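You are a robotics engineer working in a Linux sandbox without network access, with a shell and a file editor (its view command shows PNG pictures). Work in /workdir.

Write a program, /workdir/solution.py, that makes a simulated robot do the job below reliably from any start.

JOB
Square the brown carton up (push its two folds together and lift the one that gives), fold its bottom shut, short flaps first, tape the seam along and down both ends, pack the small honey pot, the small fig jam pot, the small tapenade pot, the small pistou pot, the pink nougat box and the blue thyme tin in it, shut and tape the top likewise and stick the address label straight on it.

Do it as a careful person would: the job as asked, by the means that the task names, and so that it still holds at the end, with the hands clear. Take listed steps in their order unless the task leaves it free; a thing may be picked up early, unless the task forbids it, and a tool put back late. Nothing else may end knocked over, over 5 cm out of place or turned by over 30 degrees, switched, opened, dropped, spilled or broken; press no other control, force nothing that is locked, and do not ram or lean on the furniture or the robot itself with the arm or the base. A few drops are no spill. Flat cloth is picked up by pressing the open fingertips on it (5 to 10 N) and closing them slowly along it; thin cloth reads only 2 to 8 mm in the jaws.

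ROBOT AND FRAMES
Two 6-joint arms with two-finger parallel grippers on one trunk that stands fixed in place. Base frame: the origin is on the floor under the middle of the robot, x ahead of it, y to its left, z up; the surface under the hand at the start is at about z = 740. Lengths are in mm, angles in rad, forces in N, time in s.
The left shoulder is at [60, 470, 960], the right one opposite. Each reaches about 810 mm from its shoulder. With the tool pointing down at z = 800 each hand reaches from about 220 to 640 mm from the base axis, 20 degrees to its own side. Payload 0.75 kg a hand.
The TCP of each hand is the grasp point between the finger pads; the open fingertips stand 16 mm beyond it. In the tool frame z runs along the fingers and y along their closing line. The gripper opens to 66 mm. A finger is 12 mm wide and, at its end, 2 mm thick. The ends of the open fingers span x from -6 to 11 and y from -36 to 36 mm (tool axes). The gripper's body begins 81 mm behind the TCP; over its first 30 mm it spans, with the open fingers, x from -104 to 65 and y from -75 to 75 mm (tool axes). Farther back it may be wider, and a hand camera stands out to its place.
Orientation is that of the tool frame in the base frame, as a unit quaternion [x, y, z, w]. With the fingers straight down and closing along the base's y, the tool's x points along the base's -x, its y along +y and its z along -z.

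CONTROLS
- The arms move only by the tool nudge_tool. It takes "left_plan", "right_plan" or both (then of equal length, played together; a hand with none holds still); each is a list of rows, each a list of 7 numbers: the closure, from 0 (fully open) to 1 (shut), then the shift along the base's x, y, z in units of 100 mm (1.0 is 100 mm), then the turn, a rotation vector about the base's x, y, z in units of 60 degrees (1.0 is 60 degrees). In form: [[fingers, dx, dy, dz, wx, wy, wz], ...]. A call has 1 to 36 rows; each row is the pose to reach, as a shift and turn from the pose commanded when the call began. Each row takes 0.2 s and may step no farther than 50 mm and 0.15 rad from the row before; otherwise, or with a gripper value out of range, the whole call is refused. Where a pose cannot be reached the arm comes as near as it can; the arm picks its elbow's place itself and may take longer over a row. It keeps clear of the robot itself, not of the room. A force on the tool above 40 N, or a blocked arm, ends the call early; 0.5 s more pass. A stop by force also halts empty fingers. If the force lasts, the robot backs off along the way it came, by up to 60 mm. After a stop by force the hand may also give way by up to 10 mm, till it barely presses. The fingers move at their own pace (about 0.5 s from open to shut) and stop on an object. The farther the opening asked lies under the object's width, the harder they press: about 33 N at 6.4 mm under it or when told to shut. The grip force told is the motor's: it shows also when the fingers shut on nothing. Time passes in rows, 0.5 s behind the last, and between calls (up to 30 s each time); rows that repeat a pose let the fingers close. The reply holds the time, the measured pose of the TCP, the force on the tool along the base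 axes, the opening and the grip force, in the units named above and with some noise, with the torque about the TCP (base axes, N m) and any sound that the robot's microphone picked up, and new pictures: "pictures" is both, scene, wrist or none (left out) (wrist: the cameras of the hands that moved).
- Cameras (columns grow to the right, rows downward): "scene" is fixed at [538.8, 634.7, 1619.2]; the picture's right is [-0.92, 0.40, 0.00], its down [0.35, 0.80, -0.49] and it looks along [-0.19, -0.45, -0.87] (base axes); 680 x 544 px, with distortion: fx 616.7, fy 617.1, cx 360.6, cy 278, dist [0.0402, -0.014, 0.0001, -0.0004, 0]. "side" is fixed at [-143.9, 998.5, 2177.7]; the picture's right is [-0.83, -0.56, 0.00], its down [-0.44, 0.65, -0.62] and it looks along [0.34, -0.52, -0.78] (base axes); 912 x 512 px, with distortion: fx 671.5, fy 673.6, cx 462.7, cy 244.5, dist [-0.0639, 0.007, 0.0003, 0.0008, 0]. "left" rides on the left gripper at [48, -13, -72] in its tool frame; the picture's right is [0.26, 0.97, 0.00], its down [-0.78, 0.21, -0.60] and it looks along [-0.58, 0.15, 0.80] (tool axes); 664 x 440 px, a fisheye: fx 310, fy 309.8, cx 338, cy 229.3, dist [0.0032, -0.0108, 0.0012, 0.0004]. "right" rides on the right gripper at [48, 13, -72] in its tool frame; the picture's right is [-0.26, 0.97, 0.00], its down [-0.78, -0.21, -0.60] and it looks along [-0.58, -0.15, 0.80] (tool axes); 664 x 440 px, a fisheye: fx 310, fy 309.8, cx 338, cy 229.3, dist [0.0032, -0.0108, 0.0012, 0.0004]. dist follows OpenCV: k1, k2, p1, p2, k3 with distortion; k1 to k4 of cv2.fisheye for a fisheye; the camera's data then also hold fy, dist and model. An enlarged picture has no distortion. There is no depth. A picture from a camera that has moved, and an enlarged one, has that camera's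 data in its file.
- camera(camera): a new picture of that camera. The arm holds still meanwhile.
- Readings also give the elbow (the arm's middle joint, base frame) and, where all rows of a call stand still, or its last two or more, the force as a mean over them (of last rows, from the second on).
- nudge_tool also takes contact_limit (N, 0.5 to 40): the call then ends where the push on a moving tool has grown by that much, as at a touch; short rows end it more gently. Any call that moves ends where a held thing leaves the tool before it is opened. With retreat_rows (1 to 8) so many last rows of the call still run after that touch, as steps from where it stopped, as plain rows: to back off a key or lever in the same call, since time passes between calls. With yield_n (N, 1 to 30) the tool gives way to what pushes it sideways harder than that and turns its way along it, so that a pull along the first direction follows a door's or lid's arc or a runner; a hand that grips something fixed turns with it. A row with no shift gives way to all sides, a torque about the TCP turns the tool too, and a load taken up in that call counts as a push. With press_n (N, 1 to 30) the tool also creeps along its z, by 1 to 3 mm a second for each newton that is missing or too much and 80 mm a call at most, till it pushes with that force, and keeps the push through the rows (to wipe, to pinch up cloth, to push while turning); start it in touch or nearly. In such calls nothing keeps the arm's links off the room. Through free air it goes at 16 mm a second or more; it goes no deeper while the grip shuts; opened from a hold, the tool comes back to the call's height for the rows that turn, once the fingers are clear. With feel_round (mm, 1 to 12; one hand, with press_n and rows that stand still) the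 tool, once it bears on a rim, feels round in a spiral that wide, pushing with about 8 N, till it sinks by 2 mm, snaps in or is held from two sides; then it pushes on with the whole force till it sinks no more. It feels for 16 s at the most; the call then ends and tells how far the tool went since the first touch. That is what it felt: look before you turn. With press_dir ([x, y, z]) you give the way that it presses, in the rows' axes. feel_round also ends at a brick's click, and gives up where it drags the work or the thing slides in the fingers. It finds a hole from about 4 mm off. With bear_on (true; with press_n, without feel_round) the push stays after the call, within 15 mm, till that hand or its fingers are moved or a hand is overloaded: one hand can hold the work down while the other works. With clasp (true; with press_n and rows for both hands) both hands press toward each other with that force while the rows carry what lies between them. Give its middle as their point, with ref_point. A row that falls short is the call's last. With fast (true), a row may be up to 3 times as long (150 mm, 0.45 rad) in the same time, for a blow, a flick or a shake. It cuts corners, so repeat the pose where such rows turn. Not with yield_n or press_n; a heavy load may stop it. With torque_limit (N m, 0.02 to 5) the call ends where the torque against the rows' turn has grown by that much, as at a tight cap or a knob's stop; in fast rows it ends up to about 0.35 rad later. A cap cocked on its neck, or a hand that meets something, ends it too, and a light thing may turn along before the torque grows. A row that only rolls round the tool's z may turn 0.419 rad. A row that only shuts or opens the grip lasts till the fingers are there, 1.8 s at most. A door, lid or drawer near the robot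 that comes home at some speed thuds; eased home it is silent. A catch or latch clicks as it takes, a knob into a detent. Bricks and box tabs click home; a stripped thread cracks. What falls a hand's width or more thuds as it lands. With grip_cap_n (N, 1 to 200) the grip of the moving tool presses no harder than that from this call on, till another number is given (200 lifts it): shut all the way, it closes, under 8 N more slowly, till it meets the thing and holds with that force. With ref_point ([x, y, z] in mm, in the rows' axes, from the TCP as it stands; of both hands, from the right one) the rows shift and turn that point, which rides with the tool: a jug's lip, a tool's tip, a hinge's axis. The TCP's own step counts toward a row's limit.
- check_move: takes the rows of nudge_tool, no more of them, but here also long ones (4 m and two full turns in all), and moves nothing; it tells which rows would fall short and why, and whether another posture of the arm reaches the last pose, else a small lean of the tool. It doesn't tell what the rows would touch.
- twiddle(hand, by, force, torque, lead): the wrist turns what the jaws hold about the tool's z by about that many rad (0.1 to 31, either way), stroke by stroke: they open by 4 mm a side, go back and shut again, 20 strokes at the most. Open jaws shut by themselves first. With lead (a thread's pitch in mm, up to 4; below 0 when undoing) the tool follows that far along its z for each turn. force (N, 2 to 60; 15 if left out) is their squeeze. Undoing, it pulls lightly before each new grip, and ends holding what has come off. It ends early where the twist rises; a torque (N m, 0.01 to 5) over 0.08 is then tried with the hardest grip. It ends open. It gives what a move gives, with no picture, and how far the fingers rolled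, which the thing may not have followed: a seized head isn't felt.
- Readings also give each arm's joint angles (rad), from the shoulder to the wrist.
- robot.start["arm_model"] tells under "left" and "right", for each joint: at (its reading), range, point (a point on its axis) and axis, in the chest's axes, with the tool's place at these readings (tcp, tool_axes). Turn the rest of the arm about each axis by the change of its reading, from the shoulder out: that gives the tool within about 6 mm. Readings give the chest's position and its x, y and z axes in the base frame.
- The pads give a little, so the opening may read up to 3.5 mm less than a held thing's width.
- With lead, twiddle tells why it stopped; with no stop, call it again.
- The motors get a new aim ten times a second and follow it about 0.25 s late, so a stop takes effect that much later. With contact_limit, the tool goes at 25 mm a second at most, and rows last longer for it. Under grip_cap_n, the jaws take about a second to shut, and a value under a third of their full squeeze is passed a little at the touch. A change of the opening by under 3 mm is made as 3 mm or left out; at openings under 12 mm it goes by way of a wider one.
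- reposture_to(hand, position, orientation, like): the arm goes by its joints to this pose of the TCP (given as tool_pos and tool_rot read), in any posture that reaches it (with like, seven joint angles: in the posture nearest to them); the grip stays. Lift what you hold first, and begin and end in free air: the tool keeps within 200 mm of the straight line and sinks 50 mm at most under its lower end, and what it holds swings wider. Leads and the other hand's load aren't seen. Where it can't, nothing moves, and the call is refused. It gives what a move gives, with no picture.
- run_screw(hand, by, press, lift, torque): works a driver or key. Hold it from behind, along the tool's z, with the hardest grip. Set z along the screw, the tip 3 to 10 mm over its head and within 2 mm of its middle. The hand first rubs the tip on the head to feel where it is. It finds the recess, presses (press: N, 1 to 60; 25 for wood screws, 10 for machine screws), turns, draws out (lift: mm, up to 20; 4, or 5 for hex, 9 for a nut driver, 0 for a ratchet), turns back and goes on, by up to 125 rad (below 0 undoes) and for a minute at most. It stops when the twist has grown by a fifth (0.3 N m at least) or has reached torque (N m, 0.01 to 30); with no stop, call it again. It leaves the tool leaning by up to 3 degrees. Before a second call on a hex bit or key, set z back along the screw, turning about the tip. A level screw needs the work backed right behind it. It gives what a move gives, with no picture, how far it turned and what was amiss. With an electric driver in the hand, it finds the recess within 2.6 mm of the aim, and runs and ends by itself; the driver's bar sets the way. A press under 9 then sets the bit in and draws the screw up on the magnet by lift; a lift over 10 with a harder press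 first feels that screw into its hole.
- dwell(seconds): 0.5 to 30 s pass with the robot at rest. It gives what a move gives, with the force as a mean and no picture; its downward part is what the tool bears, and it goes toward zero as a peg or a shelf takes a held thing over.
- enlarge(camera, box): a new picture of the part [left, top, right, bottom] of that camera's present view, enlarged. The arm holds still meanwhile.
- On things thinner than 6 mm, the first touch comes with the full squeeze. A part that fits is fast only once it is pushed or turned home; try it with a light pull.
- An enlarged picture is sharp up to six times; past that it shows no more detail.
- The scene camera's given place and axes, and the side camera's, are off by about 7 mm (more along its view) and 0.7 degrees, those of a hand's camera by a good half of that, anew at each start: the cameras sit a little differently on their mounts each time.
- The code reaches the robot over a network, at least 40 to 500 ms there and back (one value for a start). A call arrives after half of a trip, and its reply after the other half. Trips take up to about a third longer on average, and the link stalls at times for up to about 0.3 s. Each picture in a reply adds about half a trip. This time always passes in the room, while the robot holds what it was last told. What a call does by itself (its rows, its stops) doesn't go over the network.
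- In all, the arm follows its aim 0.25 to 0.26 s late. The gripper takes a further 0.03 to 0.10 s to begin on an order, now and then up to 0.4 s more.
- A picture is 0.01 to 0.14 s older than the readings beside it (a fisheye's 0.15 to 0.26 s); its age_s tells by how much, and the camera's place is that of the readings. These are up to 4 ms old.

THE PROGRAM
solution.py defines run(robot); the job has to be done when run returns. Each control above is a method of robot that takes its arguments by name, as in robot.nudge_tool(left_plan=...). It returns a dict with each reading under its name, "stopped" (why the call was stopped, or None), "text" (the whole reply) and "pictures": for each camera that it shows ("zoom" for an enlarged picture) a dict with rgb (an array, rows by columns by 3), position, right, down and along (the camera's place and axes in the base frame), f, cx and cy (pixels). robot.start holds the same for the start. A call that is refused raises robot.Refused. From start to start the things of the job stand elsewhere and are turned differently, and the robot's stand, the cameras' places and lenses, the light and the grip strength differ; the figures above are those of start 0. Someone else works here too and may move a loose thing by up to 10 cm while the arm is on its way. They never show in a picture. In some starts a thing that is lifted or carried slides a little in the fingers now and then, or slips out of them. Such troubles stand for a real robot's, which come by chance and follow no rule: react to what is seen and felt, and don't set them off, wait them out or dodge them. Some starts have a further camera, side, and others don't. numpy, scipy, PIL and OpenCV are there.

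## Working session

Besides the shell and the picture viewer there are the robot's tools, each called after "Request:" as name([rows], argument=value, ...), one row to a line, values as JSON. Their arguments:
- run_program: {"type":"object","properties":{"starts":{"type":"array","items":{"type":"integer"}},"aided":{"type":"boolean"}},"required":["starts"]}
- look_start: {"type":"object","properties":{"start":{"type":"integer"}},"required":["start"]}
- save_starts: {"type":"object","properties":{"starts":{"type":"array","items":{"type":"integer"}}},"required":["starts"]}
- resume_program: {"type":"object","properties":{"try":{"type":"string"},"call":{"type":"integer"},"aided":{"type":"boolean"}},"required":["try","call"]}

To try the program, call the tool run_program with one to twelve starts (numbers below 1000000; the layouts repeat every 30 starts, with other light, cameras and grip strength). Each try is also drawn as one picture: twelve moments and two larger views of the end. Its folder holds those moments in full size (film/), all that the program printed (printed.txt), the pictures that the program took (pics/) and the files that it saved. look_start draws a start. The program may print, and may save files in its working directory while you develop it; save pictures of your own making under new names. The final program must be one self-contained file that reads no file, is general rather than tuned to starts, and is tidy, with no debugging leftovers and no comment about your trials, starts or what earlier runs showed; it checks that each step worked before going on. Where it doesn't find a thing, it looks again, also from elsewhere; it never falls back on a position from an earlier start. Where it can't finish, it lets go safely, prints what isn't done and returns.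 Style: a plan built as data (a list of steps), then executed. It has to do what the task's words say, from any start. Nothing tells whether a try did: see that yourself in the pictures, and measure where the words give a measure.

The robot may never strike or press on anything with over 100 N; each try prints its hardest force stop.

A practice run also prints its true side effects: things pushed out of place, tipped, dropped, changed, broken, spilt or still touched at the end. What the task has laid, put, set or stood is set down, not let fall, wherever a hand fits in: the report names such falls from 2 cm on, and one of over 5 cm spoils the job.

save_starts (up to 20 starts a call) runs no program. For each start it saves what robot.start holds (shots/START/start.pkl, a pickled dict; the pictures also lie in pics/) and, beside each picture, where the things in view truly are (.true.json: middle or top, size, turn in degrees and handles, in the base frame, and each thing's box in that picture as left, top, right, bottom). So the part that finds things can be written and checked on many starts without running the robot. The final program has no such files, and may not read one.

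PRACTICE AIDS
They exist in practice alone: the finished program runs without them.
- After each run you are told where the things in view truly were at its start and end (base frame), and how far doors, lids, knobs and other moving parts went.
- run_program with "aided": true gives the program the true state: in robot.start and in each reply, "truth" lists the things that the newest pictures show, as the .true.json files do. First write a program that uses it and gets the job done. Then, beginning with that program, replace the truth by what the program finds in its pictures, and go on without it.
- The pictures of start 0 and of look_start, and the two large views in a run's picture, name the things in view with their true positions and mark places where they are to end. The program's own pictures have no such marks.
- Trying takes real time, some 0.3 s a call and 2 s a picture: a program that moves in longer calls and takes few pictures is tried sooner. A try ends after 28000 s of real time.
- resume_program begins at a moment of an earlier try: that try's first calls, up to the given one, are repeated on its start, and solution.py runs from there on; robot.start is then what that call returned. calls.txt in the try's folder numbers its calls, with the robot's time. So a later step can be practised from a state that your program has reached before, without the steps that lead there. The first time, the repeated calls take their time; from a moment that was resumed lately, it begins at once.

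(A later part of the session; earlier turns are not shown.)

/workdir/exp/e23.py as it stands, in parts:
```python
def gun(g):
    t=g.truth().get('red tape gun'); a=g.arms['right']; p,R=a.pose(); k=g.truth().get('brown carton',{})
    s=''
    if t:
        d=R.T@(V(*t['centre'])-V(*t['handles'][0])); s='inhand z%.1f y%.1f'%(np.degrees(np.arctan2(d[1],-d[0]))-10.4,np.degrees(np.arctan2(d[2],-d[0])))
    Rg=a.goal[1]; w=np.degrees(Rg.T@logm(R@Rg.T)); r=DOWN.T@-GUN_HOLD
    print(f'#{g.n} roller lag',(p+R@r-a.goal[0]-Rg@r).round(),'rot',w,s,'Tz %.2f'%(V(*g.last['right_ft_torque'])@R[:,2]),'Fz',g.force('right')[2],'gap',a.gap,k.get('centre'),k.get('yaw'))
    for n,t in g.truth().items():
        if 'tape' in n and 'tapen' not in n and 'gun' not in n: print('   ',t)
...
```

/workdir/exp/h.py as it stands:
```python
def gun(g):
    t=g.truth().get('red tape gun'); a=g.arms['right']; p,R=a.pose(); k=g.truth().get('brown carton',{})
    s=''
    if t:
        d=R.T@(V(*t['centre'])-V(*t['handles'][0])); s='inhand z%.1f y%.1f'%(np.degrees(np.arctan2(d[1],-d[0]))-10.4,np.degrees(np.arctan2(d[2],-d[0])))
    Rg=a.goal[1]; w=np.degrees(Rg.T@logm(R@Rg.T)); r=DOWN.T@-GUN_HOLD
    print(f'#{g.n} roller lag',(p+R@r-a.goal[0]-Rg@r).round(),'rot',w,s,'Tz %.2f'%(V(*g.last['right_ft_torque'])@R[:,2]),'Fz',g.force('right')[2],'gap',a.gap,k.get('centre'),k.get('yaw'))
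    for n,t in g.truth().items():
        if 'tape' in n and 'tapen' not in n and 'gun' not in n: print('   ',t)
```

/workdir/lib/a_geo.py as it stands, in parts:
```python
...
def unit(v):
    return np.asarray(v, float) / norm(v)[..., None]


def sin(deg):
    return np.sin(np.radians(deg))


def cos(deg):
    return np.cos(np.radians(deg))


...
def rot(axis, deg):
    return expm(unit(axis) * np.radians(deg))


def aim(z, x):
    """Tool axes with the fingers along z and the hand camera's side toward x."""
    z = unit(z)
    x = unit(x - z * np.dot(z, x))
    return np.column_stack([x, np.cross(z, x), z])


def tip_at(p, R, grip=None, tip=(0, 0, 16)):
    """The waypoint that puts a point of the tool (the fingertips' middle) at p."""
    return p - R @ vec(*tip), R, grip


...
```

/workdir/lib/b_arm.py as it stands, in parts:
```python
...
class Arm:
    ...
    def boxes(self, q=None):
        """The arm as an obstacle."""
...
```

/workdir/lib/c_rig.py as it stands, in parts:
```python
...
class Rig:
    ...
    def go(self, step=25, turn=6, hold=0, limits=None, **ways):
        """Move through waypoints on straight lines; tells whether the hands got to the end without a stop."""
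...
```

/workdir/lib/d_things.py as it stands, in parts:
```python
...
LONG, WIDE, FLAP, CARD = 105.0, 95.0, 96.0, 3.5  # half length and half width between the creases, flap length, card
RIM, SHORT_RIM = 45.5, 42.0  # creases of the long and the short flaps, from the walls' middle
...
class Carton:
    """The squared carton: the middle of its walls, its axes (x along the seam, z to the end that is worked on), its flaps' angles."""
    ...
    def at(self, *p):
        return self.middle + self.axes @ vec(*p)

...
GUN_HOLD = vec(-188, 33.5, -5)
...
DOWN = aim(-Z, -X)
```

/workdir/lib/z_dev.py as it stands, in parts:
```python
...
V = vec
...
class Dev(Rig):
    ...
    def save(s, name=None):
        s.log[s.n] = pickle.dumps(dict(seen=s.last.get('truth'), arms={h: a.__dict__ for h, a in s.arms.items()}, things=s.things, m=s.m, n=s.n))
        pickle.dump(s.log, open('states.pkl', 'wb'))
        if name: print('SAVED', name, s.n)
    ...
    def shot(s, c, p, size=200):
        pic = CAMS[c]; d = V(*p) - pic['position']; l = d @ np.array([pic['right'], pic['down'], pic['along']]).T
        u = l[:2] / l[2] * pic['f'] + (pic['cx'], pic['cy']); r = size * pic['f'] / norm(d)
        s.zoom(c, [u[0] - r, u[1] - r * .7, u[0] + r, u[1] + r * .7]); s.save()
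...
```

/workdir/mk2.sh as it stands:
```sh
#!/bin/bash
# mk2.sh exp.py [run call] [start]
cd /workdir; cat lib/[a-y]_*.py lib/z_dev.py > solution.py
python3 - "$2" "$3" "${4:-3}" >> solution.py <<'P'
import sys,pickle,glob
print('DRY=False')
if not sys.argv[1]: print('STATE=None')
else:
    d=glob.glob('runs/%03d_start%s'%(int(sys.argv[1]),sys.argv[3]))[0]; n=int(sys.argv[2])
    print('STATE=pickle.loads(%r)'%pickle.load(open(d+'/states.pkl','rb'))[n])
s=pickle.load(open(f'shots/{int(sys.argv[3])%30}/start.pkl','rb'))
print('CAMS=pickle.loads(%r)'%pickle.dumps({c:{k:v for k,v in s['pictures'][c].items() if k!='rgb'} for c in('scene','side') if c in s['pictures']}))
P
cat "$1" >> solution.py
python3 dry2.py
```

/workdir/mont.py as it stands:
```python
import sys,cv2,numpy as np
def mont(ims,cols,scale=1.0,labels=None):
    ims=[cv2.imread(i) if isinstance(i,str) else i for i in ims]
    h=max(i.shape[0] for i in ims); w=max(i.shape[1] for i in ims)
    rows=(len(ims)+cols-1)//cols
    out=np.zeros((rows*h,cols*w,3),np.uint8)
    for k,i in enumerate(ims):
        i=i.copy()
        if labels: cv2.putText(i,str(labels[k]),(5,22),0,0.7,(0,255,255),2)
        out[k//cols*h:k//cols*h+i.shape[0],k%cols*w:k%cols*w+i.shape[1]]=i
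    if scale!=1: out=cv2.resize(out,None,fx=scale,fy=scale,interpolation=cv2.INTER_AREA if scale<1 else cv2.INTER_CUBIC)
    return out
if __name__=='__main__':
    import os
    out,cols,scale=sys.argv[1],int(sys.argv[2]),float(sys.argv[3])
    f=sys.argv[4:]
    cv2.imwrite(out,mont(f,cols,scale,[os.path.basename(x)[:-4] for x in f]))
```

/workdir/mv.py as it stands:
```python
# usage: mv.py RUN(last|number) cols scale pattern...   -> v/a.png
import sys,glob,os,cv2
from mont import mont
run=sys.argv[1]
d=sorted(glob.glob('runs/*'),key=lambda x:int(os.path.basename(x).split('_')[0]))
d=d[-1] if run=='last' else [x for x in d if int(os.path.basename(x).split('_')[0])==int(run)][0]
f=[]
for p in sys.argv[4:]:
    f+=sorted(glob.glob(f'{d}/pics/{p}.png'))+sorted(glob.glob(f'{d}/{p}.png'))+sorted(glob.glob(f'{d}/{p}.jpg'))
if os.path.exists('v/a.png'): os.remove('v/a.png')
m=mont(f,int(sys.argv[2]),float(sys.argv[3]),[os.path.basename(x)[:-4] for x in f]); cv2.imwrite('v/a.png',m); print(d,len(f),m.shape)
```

Request:
resume_program(try="runs/045_start3", call=143, aided=true)

```text
start 3: the program ran to its end; ended at 330 s after 17 calls; force stops 0; side effects: pc carton right top is still touched; pc carton front bottom is still touched; pc gun is still touched; picture: runs/046_start3/film.png
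truly, at the start (base frame, mm): brown carton middle [440.0, 125.0, 742.0], turned -90.0 degrees; small honey pot middle [395.0, 328.0, 769.0], turned -179.0 degrees; brown carton inside top [400.0, 125.0, 838.0], turned -90.0 degrees; small fig jam pot middle [307.0, 326.0, 769.0], turned -179.0 degrees; small tapenade pot middle [393.0, 410.0, 769.0], turned -179.0 degrees; small pistou pot middle [305.0, 408.0, 769.0], turned -179.0 degrees; pink nougat box middle [392.0, 492.0, 762.0], turned -179.0 degrees; blue thyme tin middle [304.0, 490.0, 765.0], turned -179.0 degrees; address label middle [492.0, -265.0, 815.0], turned -90.0 degrees; brown carton back bottom flap middle [346.0, -65.0, 752.0], turned to 0.0 degrees (shut 90.0, open 0.0); brown carton back wall middle [440.0, -65.0, 752.0], turned to 178.0 degrees (shut 90.0, open 0.0); brown carton left bottom flap middle [350.0, 135.0, 749.0], turned to 0.0 degrees (shut 90.0, open 0.0); brown carton front bottom flap middle [346.0, 125.0, 742.0], turned to 0.0 degrees (shut 90.0, open 0.0); brown carton left wall middle [440.0, 135.0, 749.0], turned to 2.0 degrees (shut 90.0, open 0.0); preserves board middle [349.0, 409.0, 744.0], turned -179.0 degrees; brown carton back top flap middle [534.0, -65.0, 752.0], turned to 0.0 degrees (shut 90.0, open 0.0)
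truly, at the end (base frame, mm): brown carton middle [312.0, 62.0, 881.0], turned 172.0 degrees; small honey pot middle [395.0, 328.0, 769.0], turned -179.0 degrees; brown carton inside top [298.0, -33.0, 921.0], turned 172.0 degrees; small fig jam pot middle [307.0, 326.0, 769.0], turned -179.0 degrees; small tapenade pot middle [393.0, 410.0, 769.0], turned -179.0 degrees; small pistou pot middle [305.0, 408.0, 769.0], turned -179.0 degrees; pink nougat box middle [392.0, 492.0, 762.0], turned -179.0 degrees; blue thyme tin middle [304.0, 490.0, 765.0], turned -179.0 degrees; address label middle [492.0, -265.0, 815.0], turned -90.0 degrees; brown carton left bottom flap middle [354.0, -40.0, 923.0], turned to 90.0 degrees (shut 90.0, open 0.0); red tape gun middle [207.0, -40.0, 1056.0], turned 5.0 degrees; brown carton left wall middle [402.0, -48.0, 881.0], turned to 88.5 degrees (shut 90.0, open 0.0); brown carton front bottom flap middle [305.0, 15.0, 927.0], turned to 90.2 degrees (shut 90.0, open 0.0); brown carton back bottom flap middle [287.0, -81.0, 927.0], turned to 90.2 degrees (shut 90.0, open 0.0); brown carton left top flap middle [402.0, -48.0, 792.0], turned to -0.0 degrees (shut 90.0, open 0.0); brown carton right bottom flap middle [238.0, -26.0, 923.0], turned to 90.0 degrees (shut 90.0, open 0.0)
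truly, parts that move: brown carton back bottom flap turns from 90 (shut) to 0 (open) degrees: 0 at the start, 0 to 90.2 on the way, 90.2 at the end; brown carton back wall turns from 90 (shut) to 0 (open) degrees: 178 at the start, 91.7 to 178 on the way, 91.7 at the end; brown carton left bottom flap turns from 90 (shut) to 0 (open) degrees: 0 at the start, 0 to 90 on the way, 90 at the end; brown carton front bottom flap turns from 90 (shut) to 0 (open) degrees: 0 at the start, 0 to 90.3 on the way, 90.2 at the end; brown carton left wall turns from 90 (shut) to 0 (open) degrees: 2 at the start, 2 to 88.5 on the way, 88.5 at the end; brown carton back top flap turns from 90 (shut) to 0 (open) degrees: 0 at the start, 0 to 0 on the way, 0 at the end; brown carton right bottom flap turns from 90 (shut) to 0 (open) degrees: 90 at the start, 89.9 to 90 on the way, 90 at the end; brown carton front top flap turns from 90 (shut) to 0 (open) degrees: 1.5 at the start, 1.5 to 1.5 on the way, 1.5 at the end
#144 roller lag [ 11. -10.  -3.] rot [-1.4 -0.2 -0.5] inhand z7.4 y3.5 Tz -0.34 Fz -5.7 gap 23.1 [404.0, 49.0, 881.0] 179.0
#145 roller lag [ 9. -7. -1.] rot [-0.9  0.1 -0.6] inhand z6.6 y3.6 Tz -0.19 Fz -9.2 gap 23.1 [404.0, 49.0, 881.0] 179.0
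   #146 ['heard: rip']
#146 roller lag [ 15. -10.  -2.] rot [-1.7  0.1 -1.8] inhand z7.5 y3.1 Tz -0.94 Fz -5.9 gap 23.1 [404.0, 49.0, 881.0] 179.0
SAVED ontop 147
#148  [ 3 -4 21] [ 4 -5  0] [368.0, 51.0, 881.0] -180.0 90 Bb=90 Bf=90 Bl=90 Br=90 Tf=2 Wl=88
#149 roller lag [13. -6. -1.] rot [-1.   0.1 -1.9] inhand z3.6 y3.9 Tz -0.92 Fz -4.4 gap 22.4 [368.0, 51.0, 881.0] -180.0
   #150 ['heard: rip']
#150 roller lag [15. -9. -2.] rot [-1.4  0.2 -1.8] inhand z10.3 y4.3 Tz -0.73 Fz -5.3 gap 24.1 [364.0, 51.0, 881.0] 179.0
#151 roller lag [ 21. -11.  -2.] rot [-1.8  0.4 -1.7] inhand z12.1 y5.7 Tz -0.96 Fz -4.1 gap 24.4 [349.0, 53.0, 881.0] 177.0
#152 roller lag [17. -9. -3.] rot [-1.5  0.1 -1.6] inhand z15.3 y6.2 Tz -0.76 Fz -5.5 gap 25.7 [330.0, 57.0, 881.0] 174.0
#153 roller lag [ 24. -11.  -3.] rot [-2.3  0.4 -2.3] inhand z16.5 y6.4 Tz -1.07 Fz -5.8 gap 25.7 [313.0, 62.0, 881.0] 172.0
#154 roller lag [ 30. -12.  -1.] rot [-2.8  0.8 -2.5] inhand z20.7 y6.3 Tz -1.31 Fz -4.7 gap 28.1 [313.0, 62.0, 881.0] 172.0
SAVED along 155
   #156 ['heard: rip, rip']
#156 roller lag [17. -1. 12.] rot [-1.2  1.3 -2.6] inhand z20.3 y5.1 Tz -0.54 Fz 1.5 gap 27.7 [312.0, 62.0, 881.0] 172.0
   #157 ['heard: rip']
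#157 roller lag [ 4.  5. 11.] rot [-0.2  1.5 -1.6] inhand z7.4 y4.4 Tz -0.11 Fz -0.7 gap 23.1 [312.0, 62.0, 881.0] 172.0
   #158 ['heard: rip']
#158 roller lag [ 3.  4. 11.] rot [-0.6  1.1 -1.8] inhand z3.4 y4.9 Tz -0.08 Fz -2.6 gap 22.1 [312.0, 62.0, 881.0] 172.0
#159 roller lag [ 4.  5. 11.] rot [-1.   0.9 -2.1] inhand z2.0 y4.6 Tz -0.05 Fz 1.7 gap 21.8 [312.0, 62.0, 881.0] 172.0
SAVED end 160
```

```bash
cd /workdir && python3 mv.py 46 2 0.9 '*zoom' 2>&1
```

```text
runs/046_start3 3 (981, 1224, 3)
```

View /workdir/v/a.png

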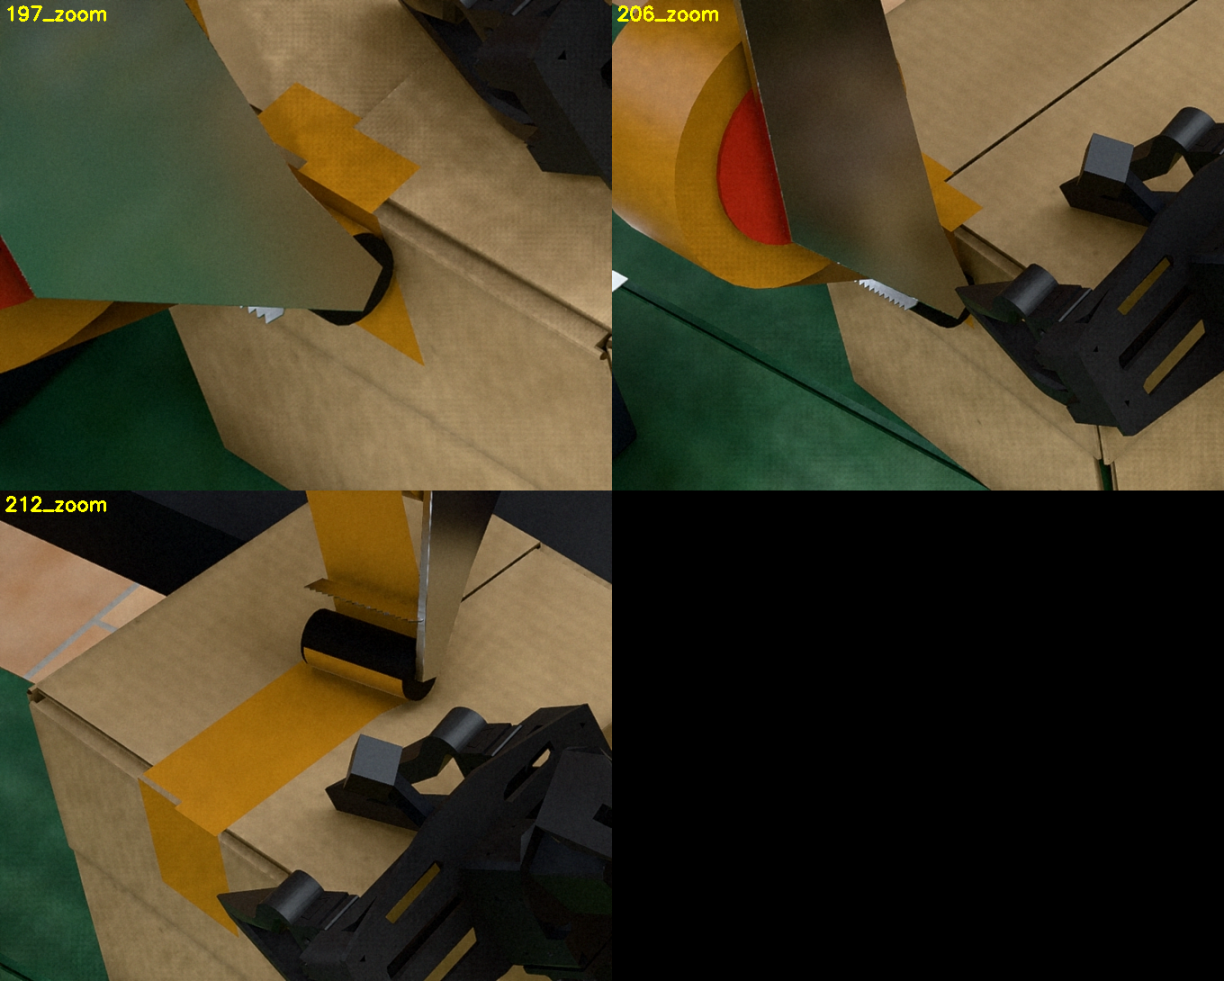

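```bash
cd /workdir && cat exp/h.py - > exp/e23.py <<'E'
def run(robot):
    g=Dev(robot)
    def P(t=''): gun(g)
    k=Carton(V(401.5,-48,881),rot(Z,-1),(90,90,90,90)); c=k.at(0,0,RIM); g.things['carton']=k.boxes()
    TOP=RIM+2; END=LONG+2
    def T(x,z,ph):
        G=k.axes@rot(Y,ph)@rot(X,90); return k.at(x,0,z)+G@GUN_HOLD,G@DOWN
    RL=aim(-sin(60)*Y-cos(60)*Z,Z)
    L=lambda y,z,x=15: tip_at(c+V(x,y,z),RL,0)
    g.go(right=[T(END-24,TOP+3,95),T(END-20,TOP+15,95)],step=4); P()
    g.go(left=[L(-15,0),L(-15,0,-10),L(-15,-16,-10)],step=6)
    g.go(right=T(END-45,TOP+14,95),step=4); P()
    g.go(right=T(END-45,TOP+2,98),step=4); P(); g.shot('scene',k.at(END,0,40),80); g.save('ontop')
    g.go(left=[L(-15,8,-10),L(10,14,-10),L(58,14,0),L(58,-18,0)],step=8); g.P()
    for x in (30,0,-30,-60):
        g.go(right=T(x,TOP-2,100),step=6); P()
    g.shot('scene',k.at(0,0,40),130); g.save('along')
    for x,z,ph in ((-80,-2,70),(-95,-2,45),(-107,-2,35),(-112,-8,30),(-108,-20,30),(-106,-35,30),(-106,-55,30)):
        g.go(right=T(x,TOP+z,ph),step=5,turn=4); P()
    g.shot('side',k.at(-107,0,20),110); g.save('end')
    for x,z,ph in ((-106,-55,45),(-106,-55,55),(-110,-55,65),(-112,-70,70)):
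        g.go(right=T(x,TOP+z,ph),step=5,turn=4); P(); g.shot('side',k.at(-107,0,20),110)
E
./mk2.sh exp/e23.py 45 143 | grep -v 'carton'
```

```text
dry ok, 47 s
```

Request:
resume_program(try="runs/045_start3", call=143, aided=true)

```text
start 3: the program ran to its end; ended at 349 s after 27 calls; force stops 0; side effects: pc carton front bottom is still touched; pc gun is still touched; picture: runs/047_start3/film.png
truly, at the start (base frame, mm): brown carton middle [440.0, 125.0, 742.0], turned -90.0 degrees; small honey pot middle [395.0, 328.0, 769.0], turned -179.0 degrees; brown carton inside top [400.0, 125.0, 838.0], turned -90.0 degrees; small fig jam pot middle [307.0, 326.0, 769.0], turned -179.0 degrees; small tapenade pot middle [393.0, 410.0, 769.0], turned -179.0 degrees; small pistou pot middle [305.0, 408.0, 769.0], turned -179.0 degrees; pink nougat box middle [392.0, 492.0, 762.0], turned -179.0 degrees; blue thyme tin middle [304.0, 490.0, 765.0], turned -179.0 degrees; address label middle [492.0, -265.0, 815.0], turned -90.0 degrees; brown carton back bottom flap middle [346.0, -65.0, 752.0], turned to 0.0 degrees (shut 90.0, open 0.0); brown carton back wall middle [440.0, -65.0, 752.0], turned to 178.0 degrees (shut 90.0, open 0.0); brown carton left bottom flap middle [350.0, 135.0, 749.0], turned to 0.0 degrees (shut 90.0, open 0.0); brown carton front bottom flap middle [346.0, 125.0, 742.0], turned to 0.0 degrees (shut 90.0, open 0.0); brown carton left wall middle [440.0, 135.0, 749.0], turned to 2.0 degrees (shut 90.0, open 0.0); preserves board middle [349.0, 409.0, 744.0], turned -179.0 degrees; brown carton back top flap middle [534.0, -65.0, 752.0], turned to 0.0 degrees (shut 90.0, open 0.0)
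truly, at the end (base frame, mm): brown carton middle [309.0, 69.0, 881.0], turned 173.0 degrees; small honey pot middle [395.0, 328.0, 769.0], turned -179.0 degrees; brown carton inside top [298.0, -27.0, 921.0], turned 173.0 degrees; small fig jam pot middle [307.0, 326.0, 769.0], turned -179.0 degrees; small tapenade pot middle [393.0, 410.0, 769.0], turned -179.0 degrees; small pistou pot middle [305.0, 408.0, 769.0], turned -179.0 degrees; pink nougat box middle [392.0, 492.0, 762.0], turned -179.0 degrees; blue thyme tin middle [304.0, 490.0, 765.0], turned -179.0 degrees; address label middle [492.0, -265.0, 815.0], turned -90.0 degrees; brown carton left bottom flap middle [354.0, -33.0, 923.0], turned to 90.0 degrees (shut 90.0, open 0.0); brown carton left wall middle [402.0, -40.0, 881.0], turned to 88.4 degrees (shut 90.0, open 0.0); red tape gun middle [305.0, -36.0, 1067.0], turned 10.0 degrees; brown carton front bottom flap middle [304.0, 21.0, 926.0], turned to 90.3 degrees (shut 90.0, open 0.0); brown carton back bottom flap middle [288.0, -75.0, 927.0], turned to 90.2 degrees (shut 90.0, open 0.0); brown carton left top flap middle [402.0, -40.0, 791.0], turned to -0.0 degrees (shut 90.0, open 0.0); brown carton right bottom flap middle [237.0, -22.0, 923.0], turned to 90.0 degrees (shut 90.0, open 0.0)
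truly, parts that move: brown carton back bottom flap turns from 90 (shut) to 0 (open) degrees: 0 at the start, 0 to 90.3 on the way, 90.2 at the end; brown carton back wall turns from 90 (shut) to 0 (open) degrees: 178 at the start, 91.6 to 178 on the way, 91.6 at the end; brown carton left bottom flap turns from 90 (shut) to 0 (open) degrees: 0 at the start, 0 to 90 on the way, 90 at the end; brown carton front bottom flap turns from 90 (shut) to 0 (open) degrees: 0 at the start, 0 to 90.3 on the way, 90.3 at the end; brown carton left wall turns from 90 (shut) to 0 (open) degrees: 2 at the start, 2 to 88.4 on the way, 88.4 at the end; brown carton back top flap turns from 90 (shut) to 0 (open) degrees: 0 at the start, 0 to 0 on the way, 0 at the end; brown carton right bottom flap turns from 90 (shut) to 0 (open) degrees: 90 at the start, 89.8 to 90 on the way, 90 at the end; brown carton right wall turns from 90 (shut) to 0 (open) degrees: 88.4 at the start, 88.4 to 88.4 on the way, 88.4 at the end
#144 roller lag [ 9. -7. -2.] rot [-1.2 -0.2 -0.2] inhand z5.8 y3.3 Tz -0.19 Fz -5.8 gap 22.8 [404.0, 49.0, 881.0] 179.0
   #146 ['heard: rip']
#146 roller lag [ 22. -12.   2.] rot [-1.9  0.2 -2.2] inhand z9.3 y4.7 Tz -0.81 Fz -2.8 gap 23.4 [403.0, 49.0, 881.0] 179.0
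#147 roller lag [21. -7. 13.] rot [-1.4  1.6 -3. ] inhand z9.1 y3.7 Tz -0.91 Fz 1.1 gap 23.8 [402.0, 49.0, 881.0] 180.0
SAVED ontop 148
#149  [ 3 -5 21] [ 3 -2  5] [340.0, 51.0, 881.0] -180.0 90 Bb=90 Bf=90 Bl=90 Br=90 Wl=88
   #150 ['heard: rip']
#150 roller lag [15. -9.  0.] rot [-1.3 -0.  -1.9] inhand z4.2 y4.2 Tz -0.69 Fz -4.2 gap 22.4 [340.0, 51.0, 881.0] -180.0
   #151 ['heard: rip']
#151 roller lag [ 20. -10.  -0.] rot [-1.7  0.4 -2.1] inhand z10.8 y5.1 Tz -0.91 Fz -4.3 gap 24.1 [340.0, 51.0, 881.0] -180.0
#152 roller lag [ 22. -11.  -2.] rot [-2.   0.2 -2.1] inhand z12.0 y6.2 Tz -0.90 Fz -4.5 gap 24.4 [322.0, 55.0, 881.0] 177.0
#153 roller lag [ 24. -11.  -2.] rot [-2.1  0.3 -2.1] inhand z15.1 y6.5 Tz -0.95 Fz -5.1 gap 25.4 [308.0, 59.0, 881.0] 173.0
SAVED along 154
   #155 ['heard: rip, rip']
#155 roller lag [ 5.  5. 12.] rot [-0.1  1.6 -1.9] inhand z12.2 y3.2 Tz -0.20 Fz 0.7 gap 24.8 [308.0, 59.0, 881.0] 173.0
   #156 ['heard: rip']
#156 roller lag [ 3.  4. 11.] rot [-0.5  1.1 -1.9] inhand z5.5 y2.5 Tz -0.06 Fz -2.3 gap 22.8 [308.0, 59.0, 881.0] 173.0
#157 roller lag [ 4.  4. 11.] rot [-1.   1.  -2.1] inhand z4.2 y2.1 Tz -0.22 Fz 2.5 gap 22.4 [308.0, 59.0, 881.0] 173.0
   #158 ['heard: rip']
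#158 roller lag [ 4.  6. 15.] rot [-1.3  1.1 -2.6] inhand z4.1 y2.2 Tz -0.34 Fz 4.2 gap 22.4 [308.0, 59.0, 881.0] 173.0
#159 roller lag [ 4. 10. 23.] rot [-1.9  2.3 -3.7] inhand z5.4 y1.9 Tz -0.71 Fz 6.3 gap 22.4 [308.0, 59.0, 881.0] 173.0
#160 roller lag [ 4. 11. 25.] rot [-1.7  2.3 -4. ] inhand z9.4 y1.4 Tz -0.94 Fz 6.1 gap 23.8 [308.0, 59.0, 881.0] 173.0
   #161 ['heard: rip']
#161 roller lag [ 6. 10. 25.] rot [-1.9  2.3 -4.2] inhand z15.3 y2.5 Tz -1.08 Fz 7.6 gap 25.7 [308.0, 59.0, 881.0] 173.0
SAVED end 162
#163 roller lag [10. 14. 34.] rot [-1.8  3.5 -5.1] inhand z15.9 y2.7 Tz -1.33 Fz 1.6 gap 25.7 [308.0, 59.0, 881.0] 173.0
#165 roller lag [11. 15. 38.] rot [-1.5  4.1 -5.7] inhand z16.9 y3.4 Tz -1.33 Fz 4.3 gap 26.4 [308.0, 59.0, 881.0] 173.0
#167 roller lag [17. 17. 36.] rot [-0.6  4.4 -6.4] inhand z21.7 y3.6 Tz -1.77 Fz 10.7 gap 28.4 [308.0, 60.0, 881.0] 173.0
#169 roller lag [17. 25. 49.] rot [-0.3  6.3 -7.9] inhand z24.1 y4.1 Tz -2.29 Fz 16.5 gap 29.7 [309.0, 68.0, 881.0] 173.0
```

```bash
cd /workdir && python3 - <<'P'
s=open('exp/h.py').read()
s=s.replace("np.degrees(np.arctan2(d[2],-d[0])))","np.degrees(np.arctan2(d[2],-d[0])))\n        h=V(*t['handles'][0]); d=unit(V(*t['centre'])-h); w=unit(-R[:,2]-d*(-R[:,2]@d)); u=rot(w,-10.36)@d; s+=' slid %.0f ROLLER '%(46.5-(R.T@(h-p))[0])+str((h+234.5*u-33.5*np.cross(w,u)-V(*k.get('centre',(0,0,0)))-V(-2.5,-97,47.5)).round())")
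s=s.replace("'rot',w,","")
open('exp/h.py','w').write(s)
s=open('exp/e23.py').read(); s=s[s.index('def run'):]
s=s.replace("T(END-20,TOP+15,95)],step=4); P()","T(END-22,TOP+14,95)],step=4); P(); g.go(right=T(END-22,TOP+24,95),step=4); P()").replace("T(END-45,TOP+14,95)","T(END-45,TOP+24,95)")
open('exp/e23.py','w').write(open('exp/h.py').read()+s)
P
./mk2.sh exp/e23.py 45 143 | grep -v 'carton'
```

```text
dry ok, 48 s
near 145 right {'arm': 2}
near 147 right {'arm': 9}
```

Request:
resume_program(try="runs/045_start3", call=143, aided=true)

```text
start 3: the program ran to its end; ended at 351 s after 28 calls; force stops 0; side effects: pc carton front bottom is still touched; pc gun is still touched; picture: runs/048_start3/film.png
truly, at the start (base frame, mm): brown carton middle [440.0, 125.0, 742.0], turned -90.0 degrees; small honey pot middle [395.0, 328.0, 769.0], turned -179.0 degrees; brown carton inside top [400.0, 125.0, 838.0], turned -90.0 degrees; small fig jam pot middle [307.0, 326.0, 769.0], turned -179.0 degrees; small tapenade pot middle [393.0, 410.0, 769.0], turned -179.0 degrees; small pistou pot middle [305.0, 408.0, 769.0], turned -179.0 degrees; pink nougat box middle [392.0, 492.0, 762.0], turned -179.0 degrees; blue thyme tin middle [304.0, 490.0, 765.0], turned -179.0 degrees; address label middle [492.0, -265.0, 815.0], turned -90.0 degrees; brown carton back bottom flap middle [346.0, -65.0, 752.0], turned to 0.0 degrees (shut 90.0, open 0.0); brown carton back wall middle [440.0, -65.0, 752.0], turned to 178.0 degrees (shut 90.0, open 0.0); brown carton left bottom flap middle [350.0, 135.0, 749.0], turned to 0.0 degrees (shut 90.0, open 0.0); brown carton front bottom flap middle [346.0, 125.0, 742.0], turned to 0.0 degrees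 (shut 90.0, open 0.0); brown carton left wall middle [440.0, 135.0, 749.0], turned to 2.0 degrees (shut 90.0, open 0.0); preserves board middle [349.0, 409.0, 744.0], turned -179.0 degrees; brown carton back top flap middle [534.0, -65.0, 752.0], turned to 0.0 degrees (shut 90.0, open 0.0)
truly, at the end (base frame, mm): brown carton middle [404.0, 55.0, 881.0], turned 179.0 degrees; small honey pot middle [395.0, 328.0, 769.0], turned -179.0 degrees; brown carton inside top [403.0, -42.0, 921.0], turned 179.0 degrees; small fig jam pot middle [307.0, 326.0, 769.0], turned -179.0 degrees; small tapenade pot middle [393.0, 410.0, 769.0], turned -179.0 degrees; small pistou pot middle [305.0, 408.0, 769.0], turned -179.0 degrees; pink nougat box middle [392.0, 492.0, 762.0], turned -179.0 degrees; blue thyme tin middle [304.0, 490.0, 765.0], turned -179.0 degrees; address label middle [492.0, -265.0, 815.0], turned -90.0 degrees; brown carton front bottom flap middle [404.0, 7.0, 926.0], turned to 90.3 degrees (shut 90.0, open 0.0); red tape gun middle [302.0, -40.0, 1068.0], turned 8.0 degrees; brown carton left bottom flap middle [459.0, -41.0, 923.0], turned to 90.0 degrees (shut 90.0, open 0.0); brown carton right bottom flap middle [342.0, -42.0, 923.0], turned to 90.0 degrees (shut 90.0, open 0.0); brown carton back bottom flap middle [397.0, -90.0, 927.0], turned to 90.2 degrees (shut 90.0, open 0.0); brown carton left wall middle [507.0, -44.0, 881.0], turned to 88.3 degrees (shut 90.0, open 0.0); brown carton right wall middle [294.0, -41.0, 881.0], turned to 88.3 degrees (shut 90.0, open 0.0)
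truly, parts that move: brown carton back bottom flap turns from 90 (shut) to 0 (open) degrees: 0 at the start, 0 to 90.3 on the way, 90.2 at the end; brown carton back wall turns from 90 (shut) to 0 (open) degrees: 178 at the start, 91.7 to 178 on the way, 91.7 at the end; brown carton left bottom flap turns from 90 (shut) to 0 (open) degrees: 0 at the start, 0 to 90 on the way, 90 at the end; brown carton front bottom flap turns from 90 (shut) to 0 (open) degrees: 0 at the start, 0 to 90.3 on the way, 90.3 at the end; brown carton left wall turns from 90 (shut) to 0 (open) degrees: 2 at the start, 2 to 88.3 on the way, 88.3 at the end; brown carton back top flap turns from 90 (shut) to 0 (open) degrees: 0 at the start, 0 to 0 on the way, 0 at the end; brown carton right bottom flap turns from 90 (shut) to 0 (open) degrees: 90 at the start, 90 to 90 on the way, 90 at the end; brown carton right wall turns from 90 (shut) to 0 (open) degrees: 88.3 at the start, 88.3 to 88.3 on the way, 88.3 at the end
z -3.0 gap 21.8 [404.0, 49.0, 881.0] 179.0
   #148 ['heard: snap, rip']
#148 roller lag [ 3.  3. 16.] inhand z-0.6 y2.4 slid 6 ROLLER [62.  9. 14.] Tz 0.31 Fz 2.9 gap 21.8 [404.0, 49.0, 881.0] 179.0
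SAVED ontop 149
#150  [ 3 -5 20] [ 2 -3 17] [404.0, 49.0, 881.0] 179.0 90 Bb=90 Bf=90 Bl=90 Br=90 Wl=88 Wr=88
   #151 ['heard: rip']
#151 roller lag [ 1.  3. 20.] inhand z-0.9 y3.1 slid 6 ROLLER [27. 11. 14.] Tz 0.46 Fz 4.0 gap 21.8 [404.0, 49.0, 881.0] 179.0
   #152 ['heard: rip']
#152 roller lag [ 1.  5. 21.] inhand z-0.9 y2.6 slid 6 ROLLER [-4. 12. 14.] Tz 0.54 Fz 4.7 gap 21.8 [404.0, 49.0, 881.0] 179.0
   #153 ['heard: rip']
#153 roller lag [ 0.  4. 21.] inhand z-0.8 y2.6 slid 7 ROLLER [-34.  13.  14.] Tz 0.50 Fz 3.3 gap 21.8 [404.0, 49.0, 881.0] 179.0
   #154 ['heard: rip']
#154 roller lag [ 2.  5. 21.] inhand z-0.2 y2.3 slid 7 ROLLER [-60.  13.  13.] Tz 0.48 Fz 4.6 gap 21.8 [404.0, 49.0, 881.0] 179.0
SAVED along 155
   #156 ['heard: rip']
#156 roller lag [ 5.  8. 22.] inhand z-0.1 y1.6 slid 8 ROLLER [-73.  15.  13.] Tz -0.24 Fz 4.7 gap 21.8 [404.0, 47.0, 881.0] 179.0
#157 roller lag [ 6.  6. 19.] inhand z0.5 y1.0 slid 9 ROLLER [-81.  13.  12.] Tz -0.38 Fz 0.3 gap 21.8 [404.0, 46.0, 881.0] 179.0
   #158 ['heard: rip']
#158 roller lag [ 7.  7. 16.] inhand z1.4 y0.4 slid 9 ROLLER [-90.  12.  13.] Tz -0.68 Fz 2.4 gap 21.8 [404.0, 46.0, 881.0] 179.0
#159 roller lag [ 7.  7. 20.] inhand z1.8 y0.1 slid 9 ROLLER [-94.  10.  13.] Tz -0.71 Fz 5.2 gap 21.8 [404.0, 46.0, 881.0] 179.0
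#160 roller lag [ 3. 10. 24.] inhand z4.2 y-0.7 slid 8 ROLLER [-89.  12.  12.] Tz -0.74 Fz 6.4 gap 22.4 [404.0, 46.0, 881.0] 179.0
   #161 ['heard: rip']
#161 roller lag [ 3. 10. 23.] inhand z9.2 y-0.9 slid 8 ROLLER [-79.   9.  12.] Tz -0.90 Fz 7.7 gap 23.8 [404.0, 46.0, 881.0] 179.0
#162 roller lag [ 6. 10. 24.] inhand z15.4 y0.3 slid 8 ROLLER [-69.  13.  13.] Tz -1.15 Fz 7.0 gap 25.7 [404.0, 46.0, 881.0] 179.0
SAVED end 163
   #164 ['heard: rip']
#164 roller lag [ 9. 13. 32.] inhand z15.3 y0.4 slid 8 ROLLER [-56.  15.  12.] Tz -1.21 Fz 0.9 gap 25.7 [404.0, 46.0, 881.0] 179.0
   #166 ['heard: rip']
#166 roller lag [10. 16. 37.] inhand z16.1 y0.3 slid 7 ROLLER [-49.  15.  12.] Tz -1.39 Fz 5.2 gap 25.7 [404.0, 49.0, 881.0] 179.0
#168 roller lag [13. 18. 35.] inhand z21.2 y1.9 slid 8 ROLLER [-33.  20.  14.] Tz -1.50 Fz 10.5 gap 27.7 [404.0, 51.0, 881.0] 179.0
#170 roller lag [19. 23. 47.] inhand z23.4 y1.7 slid 8 ROLLER [-22.  19.  13.] Tz -2.17 Fz 17.2 gap 29.4 [404.0, 55.0, 881.0] 179.0
```

```bash
cd /workdir && head -12 runs/048_start3/printed.txt; python3 mv.py 48 3 0.65 '*zoom' 2>&1
```

```text
#144 roller lag [ 9. -7. -2.] inhand z6.1 y3.7 slid 5 ROLLER [116.   2.   3.] Tz -0.19 Fz -5.4 gap 23.1 [404.0, 49.0, 881.0] 179.0
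#145 roller lag [ 4. -5. -0.] inhand z0.4 y3.8 slid 6 ROLLER [90.  6. 18.] Tz 0.03 Fz -9.0 gap 21.8 [404.0, 49.0, 881.0] 179.0
#147 roller lag [ 0. -1. -1.] inhand z0.5 y4.4 slid 7 ROLLER [63. 12. 16.] Tz 0.13 Fz -3.0 gap 21.8 [404.0, 49.0, 881.0] 179.0
   #148 ['heard: snap, rip']
#148 roller lag [ 3.  3. 16.] inhand z-0.6 y2.4 slid 6 ROLLER [62.  9. 14.] Tz 0.31 Fz 2.9 gap 21.8 [404.0, 49.0, 881.0] 179.0
SAVED ontop 149
#150  [ 3 -5 20] [ 2 -3 17] [404.0, 49.0, 881.0] 179.0 90 Bb=90 Bf=90 Bl=90 Br=90 Wl=88 Wr=88
   #151 ['heard: rip']
#151 roller lag [ 1.  3. 20.] inhand z-0.9 y3.1 slid 6 ROLLER [27. 11. 14.] Tz 0.46 Fz 4.0 gap 21.8 [404.0, 49.0, 881.0] 179.0
   #152 ['heard: rip']
#152 roller lag [ 1.  5. 21.] inhand z-0.9 y2.6 slid 6 ROLLER [-4. 12. 14.] Tz 0.54 Fz 4.7 gap 21.8 [404.0, 49.0, 881.0] 179.0
   #153 ['heard: rip']
runs/048_start3 7 (1063, 1778, 3)
```

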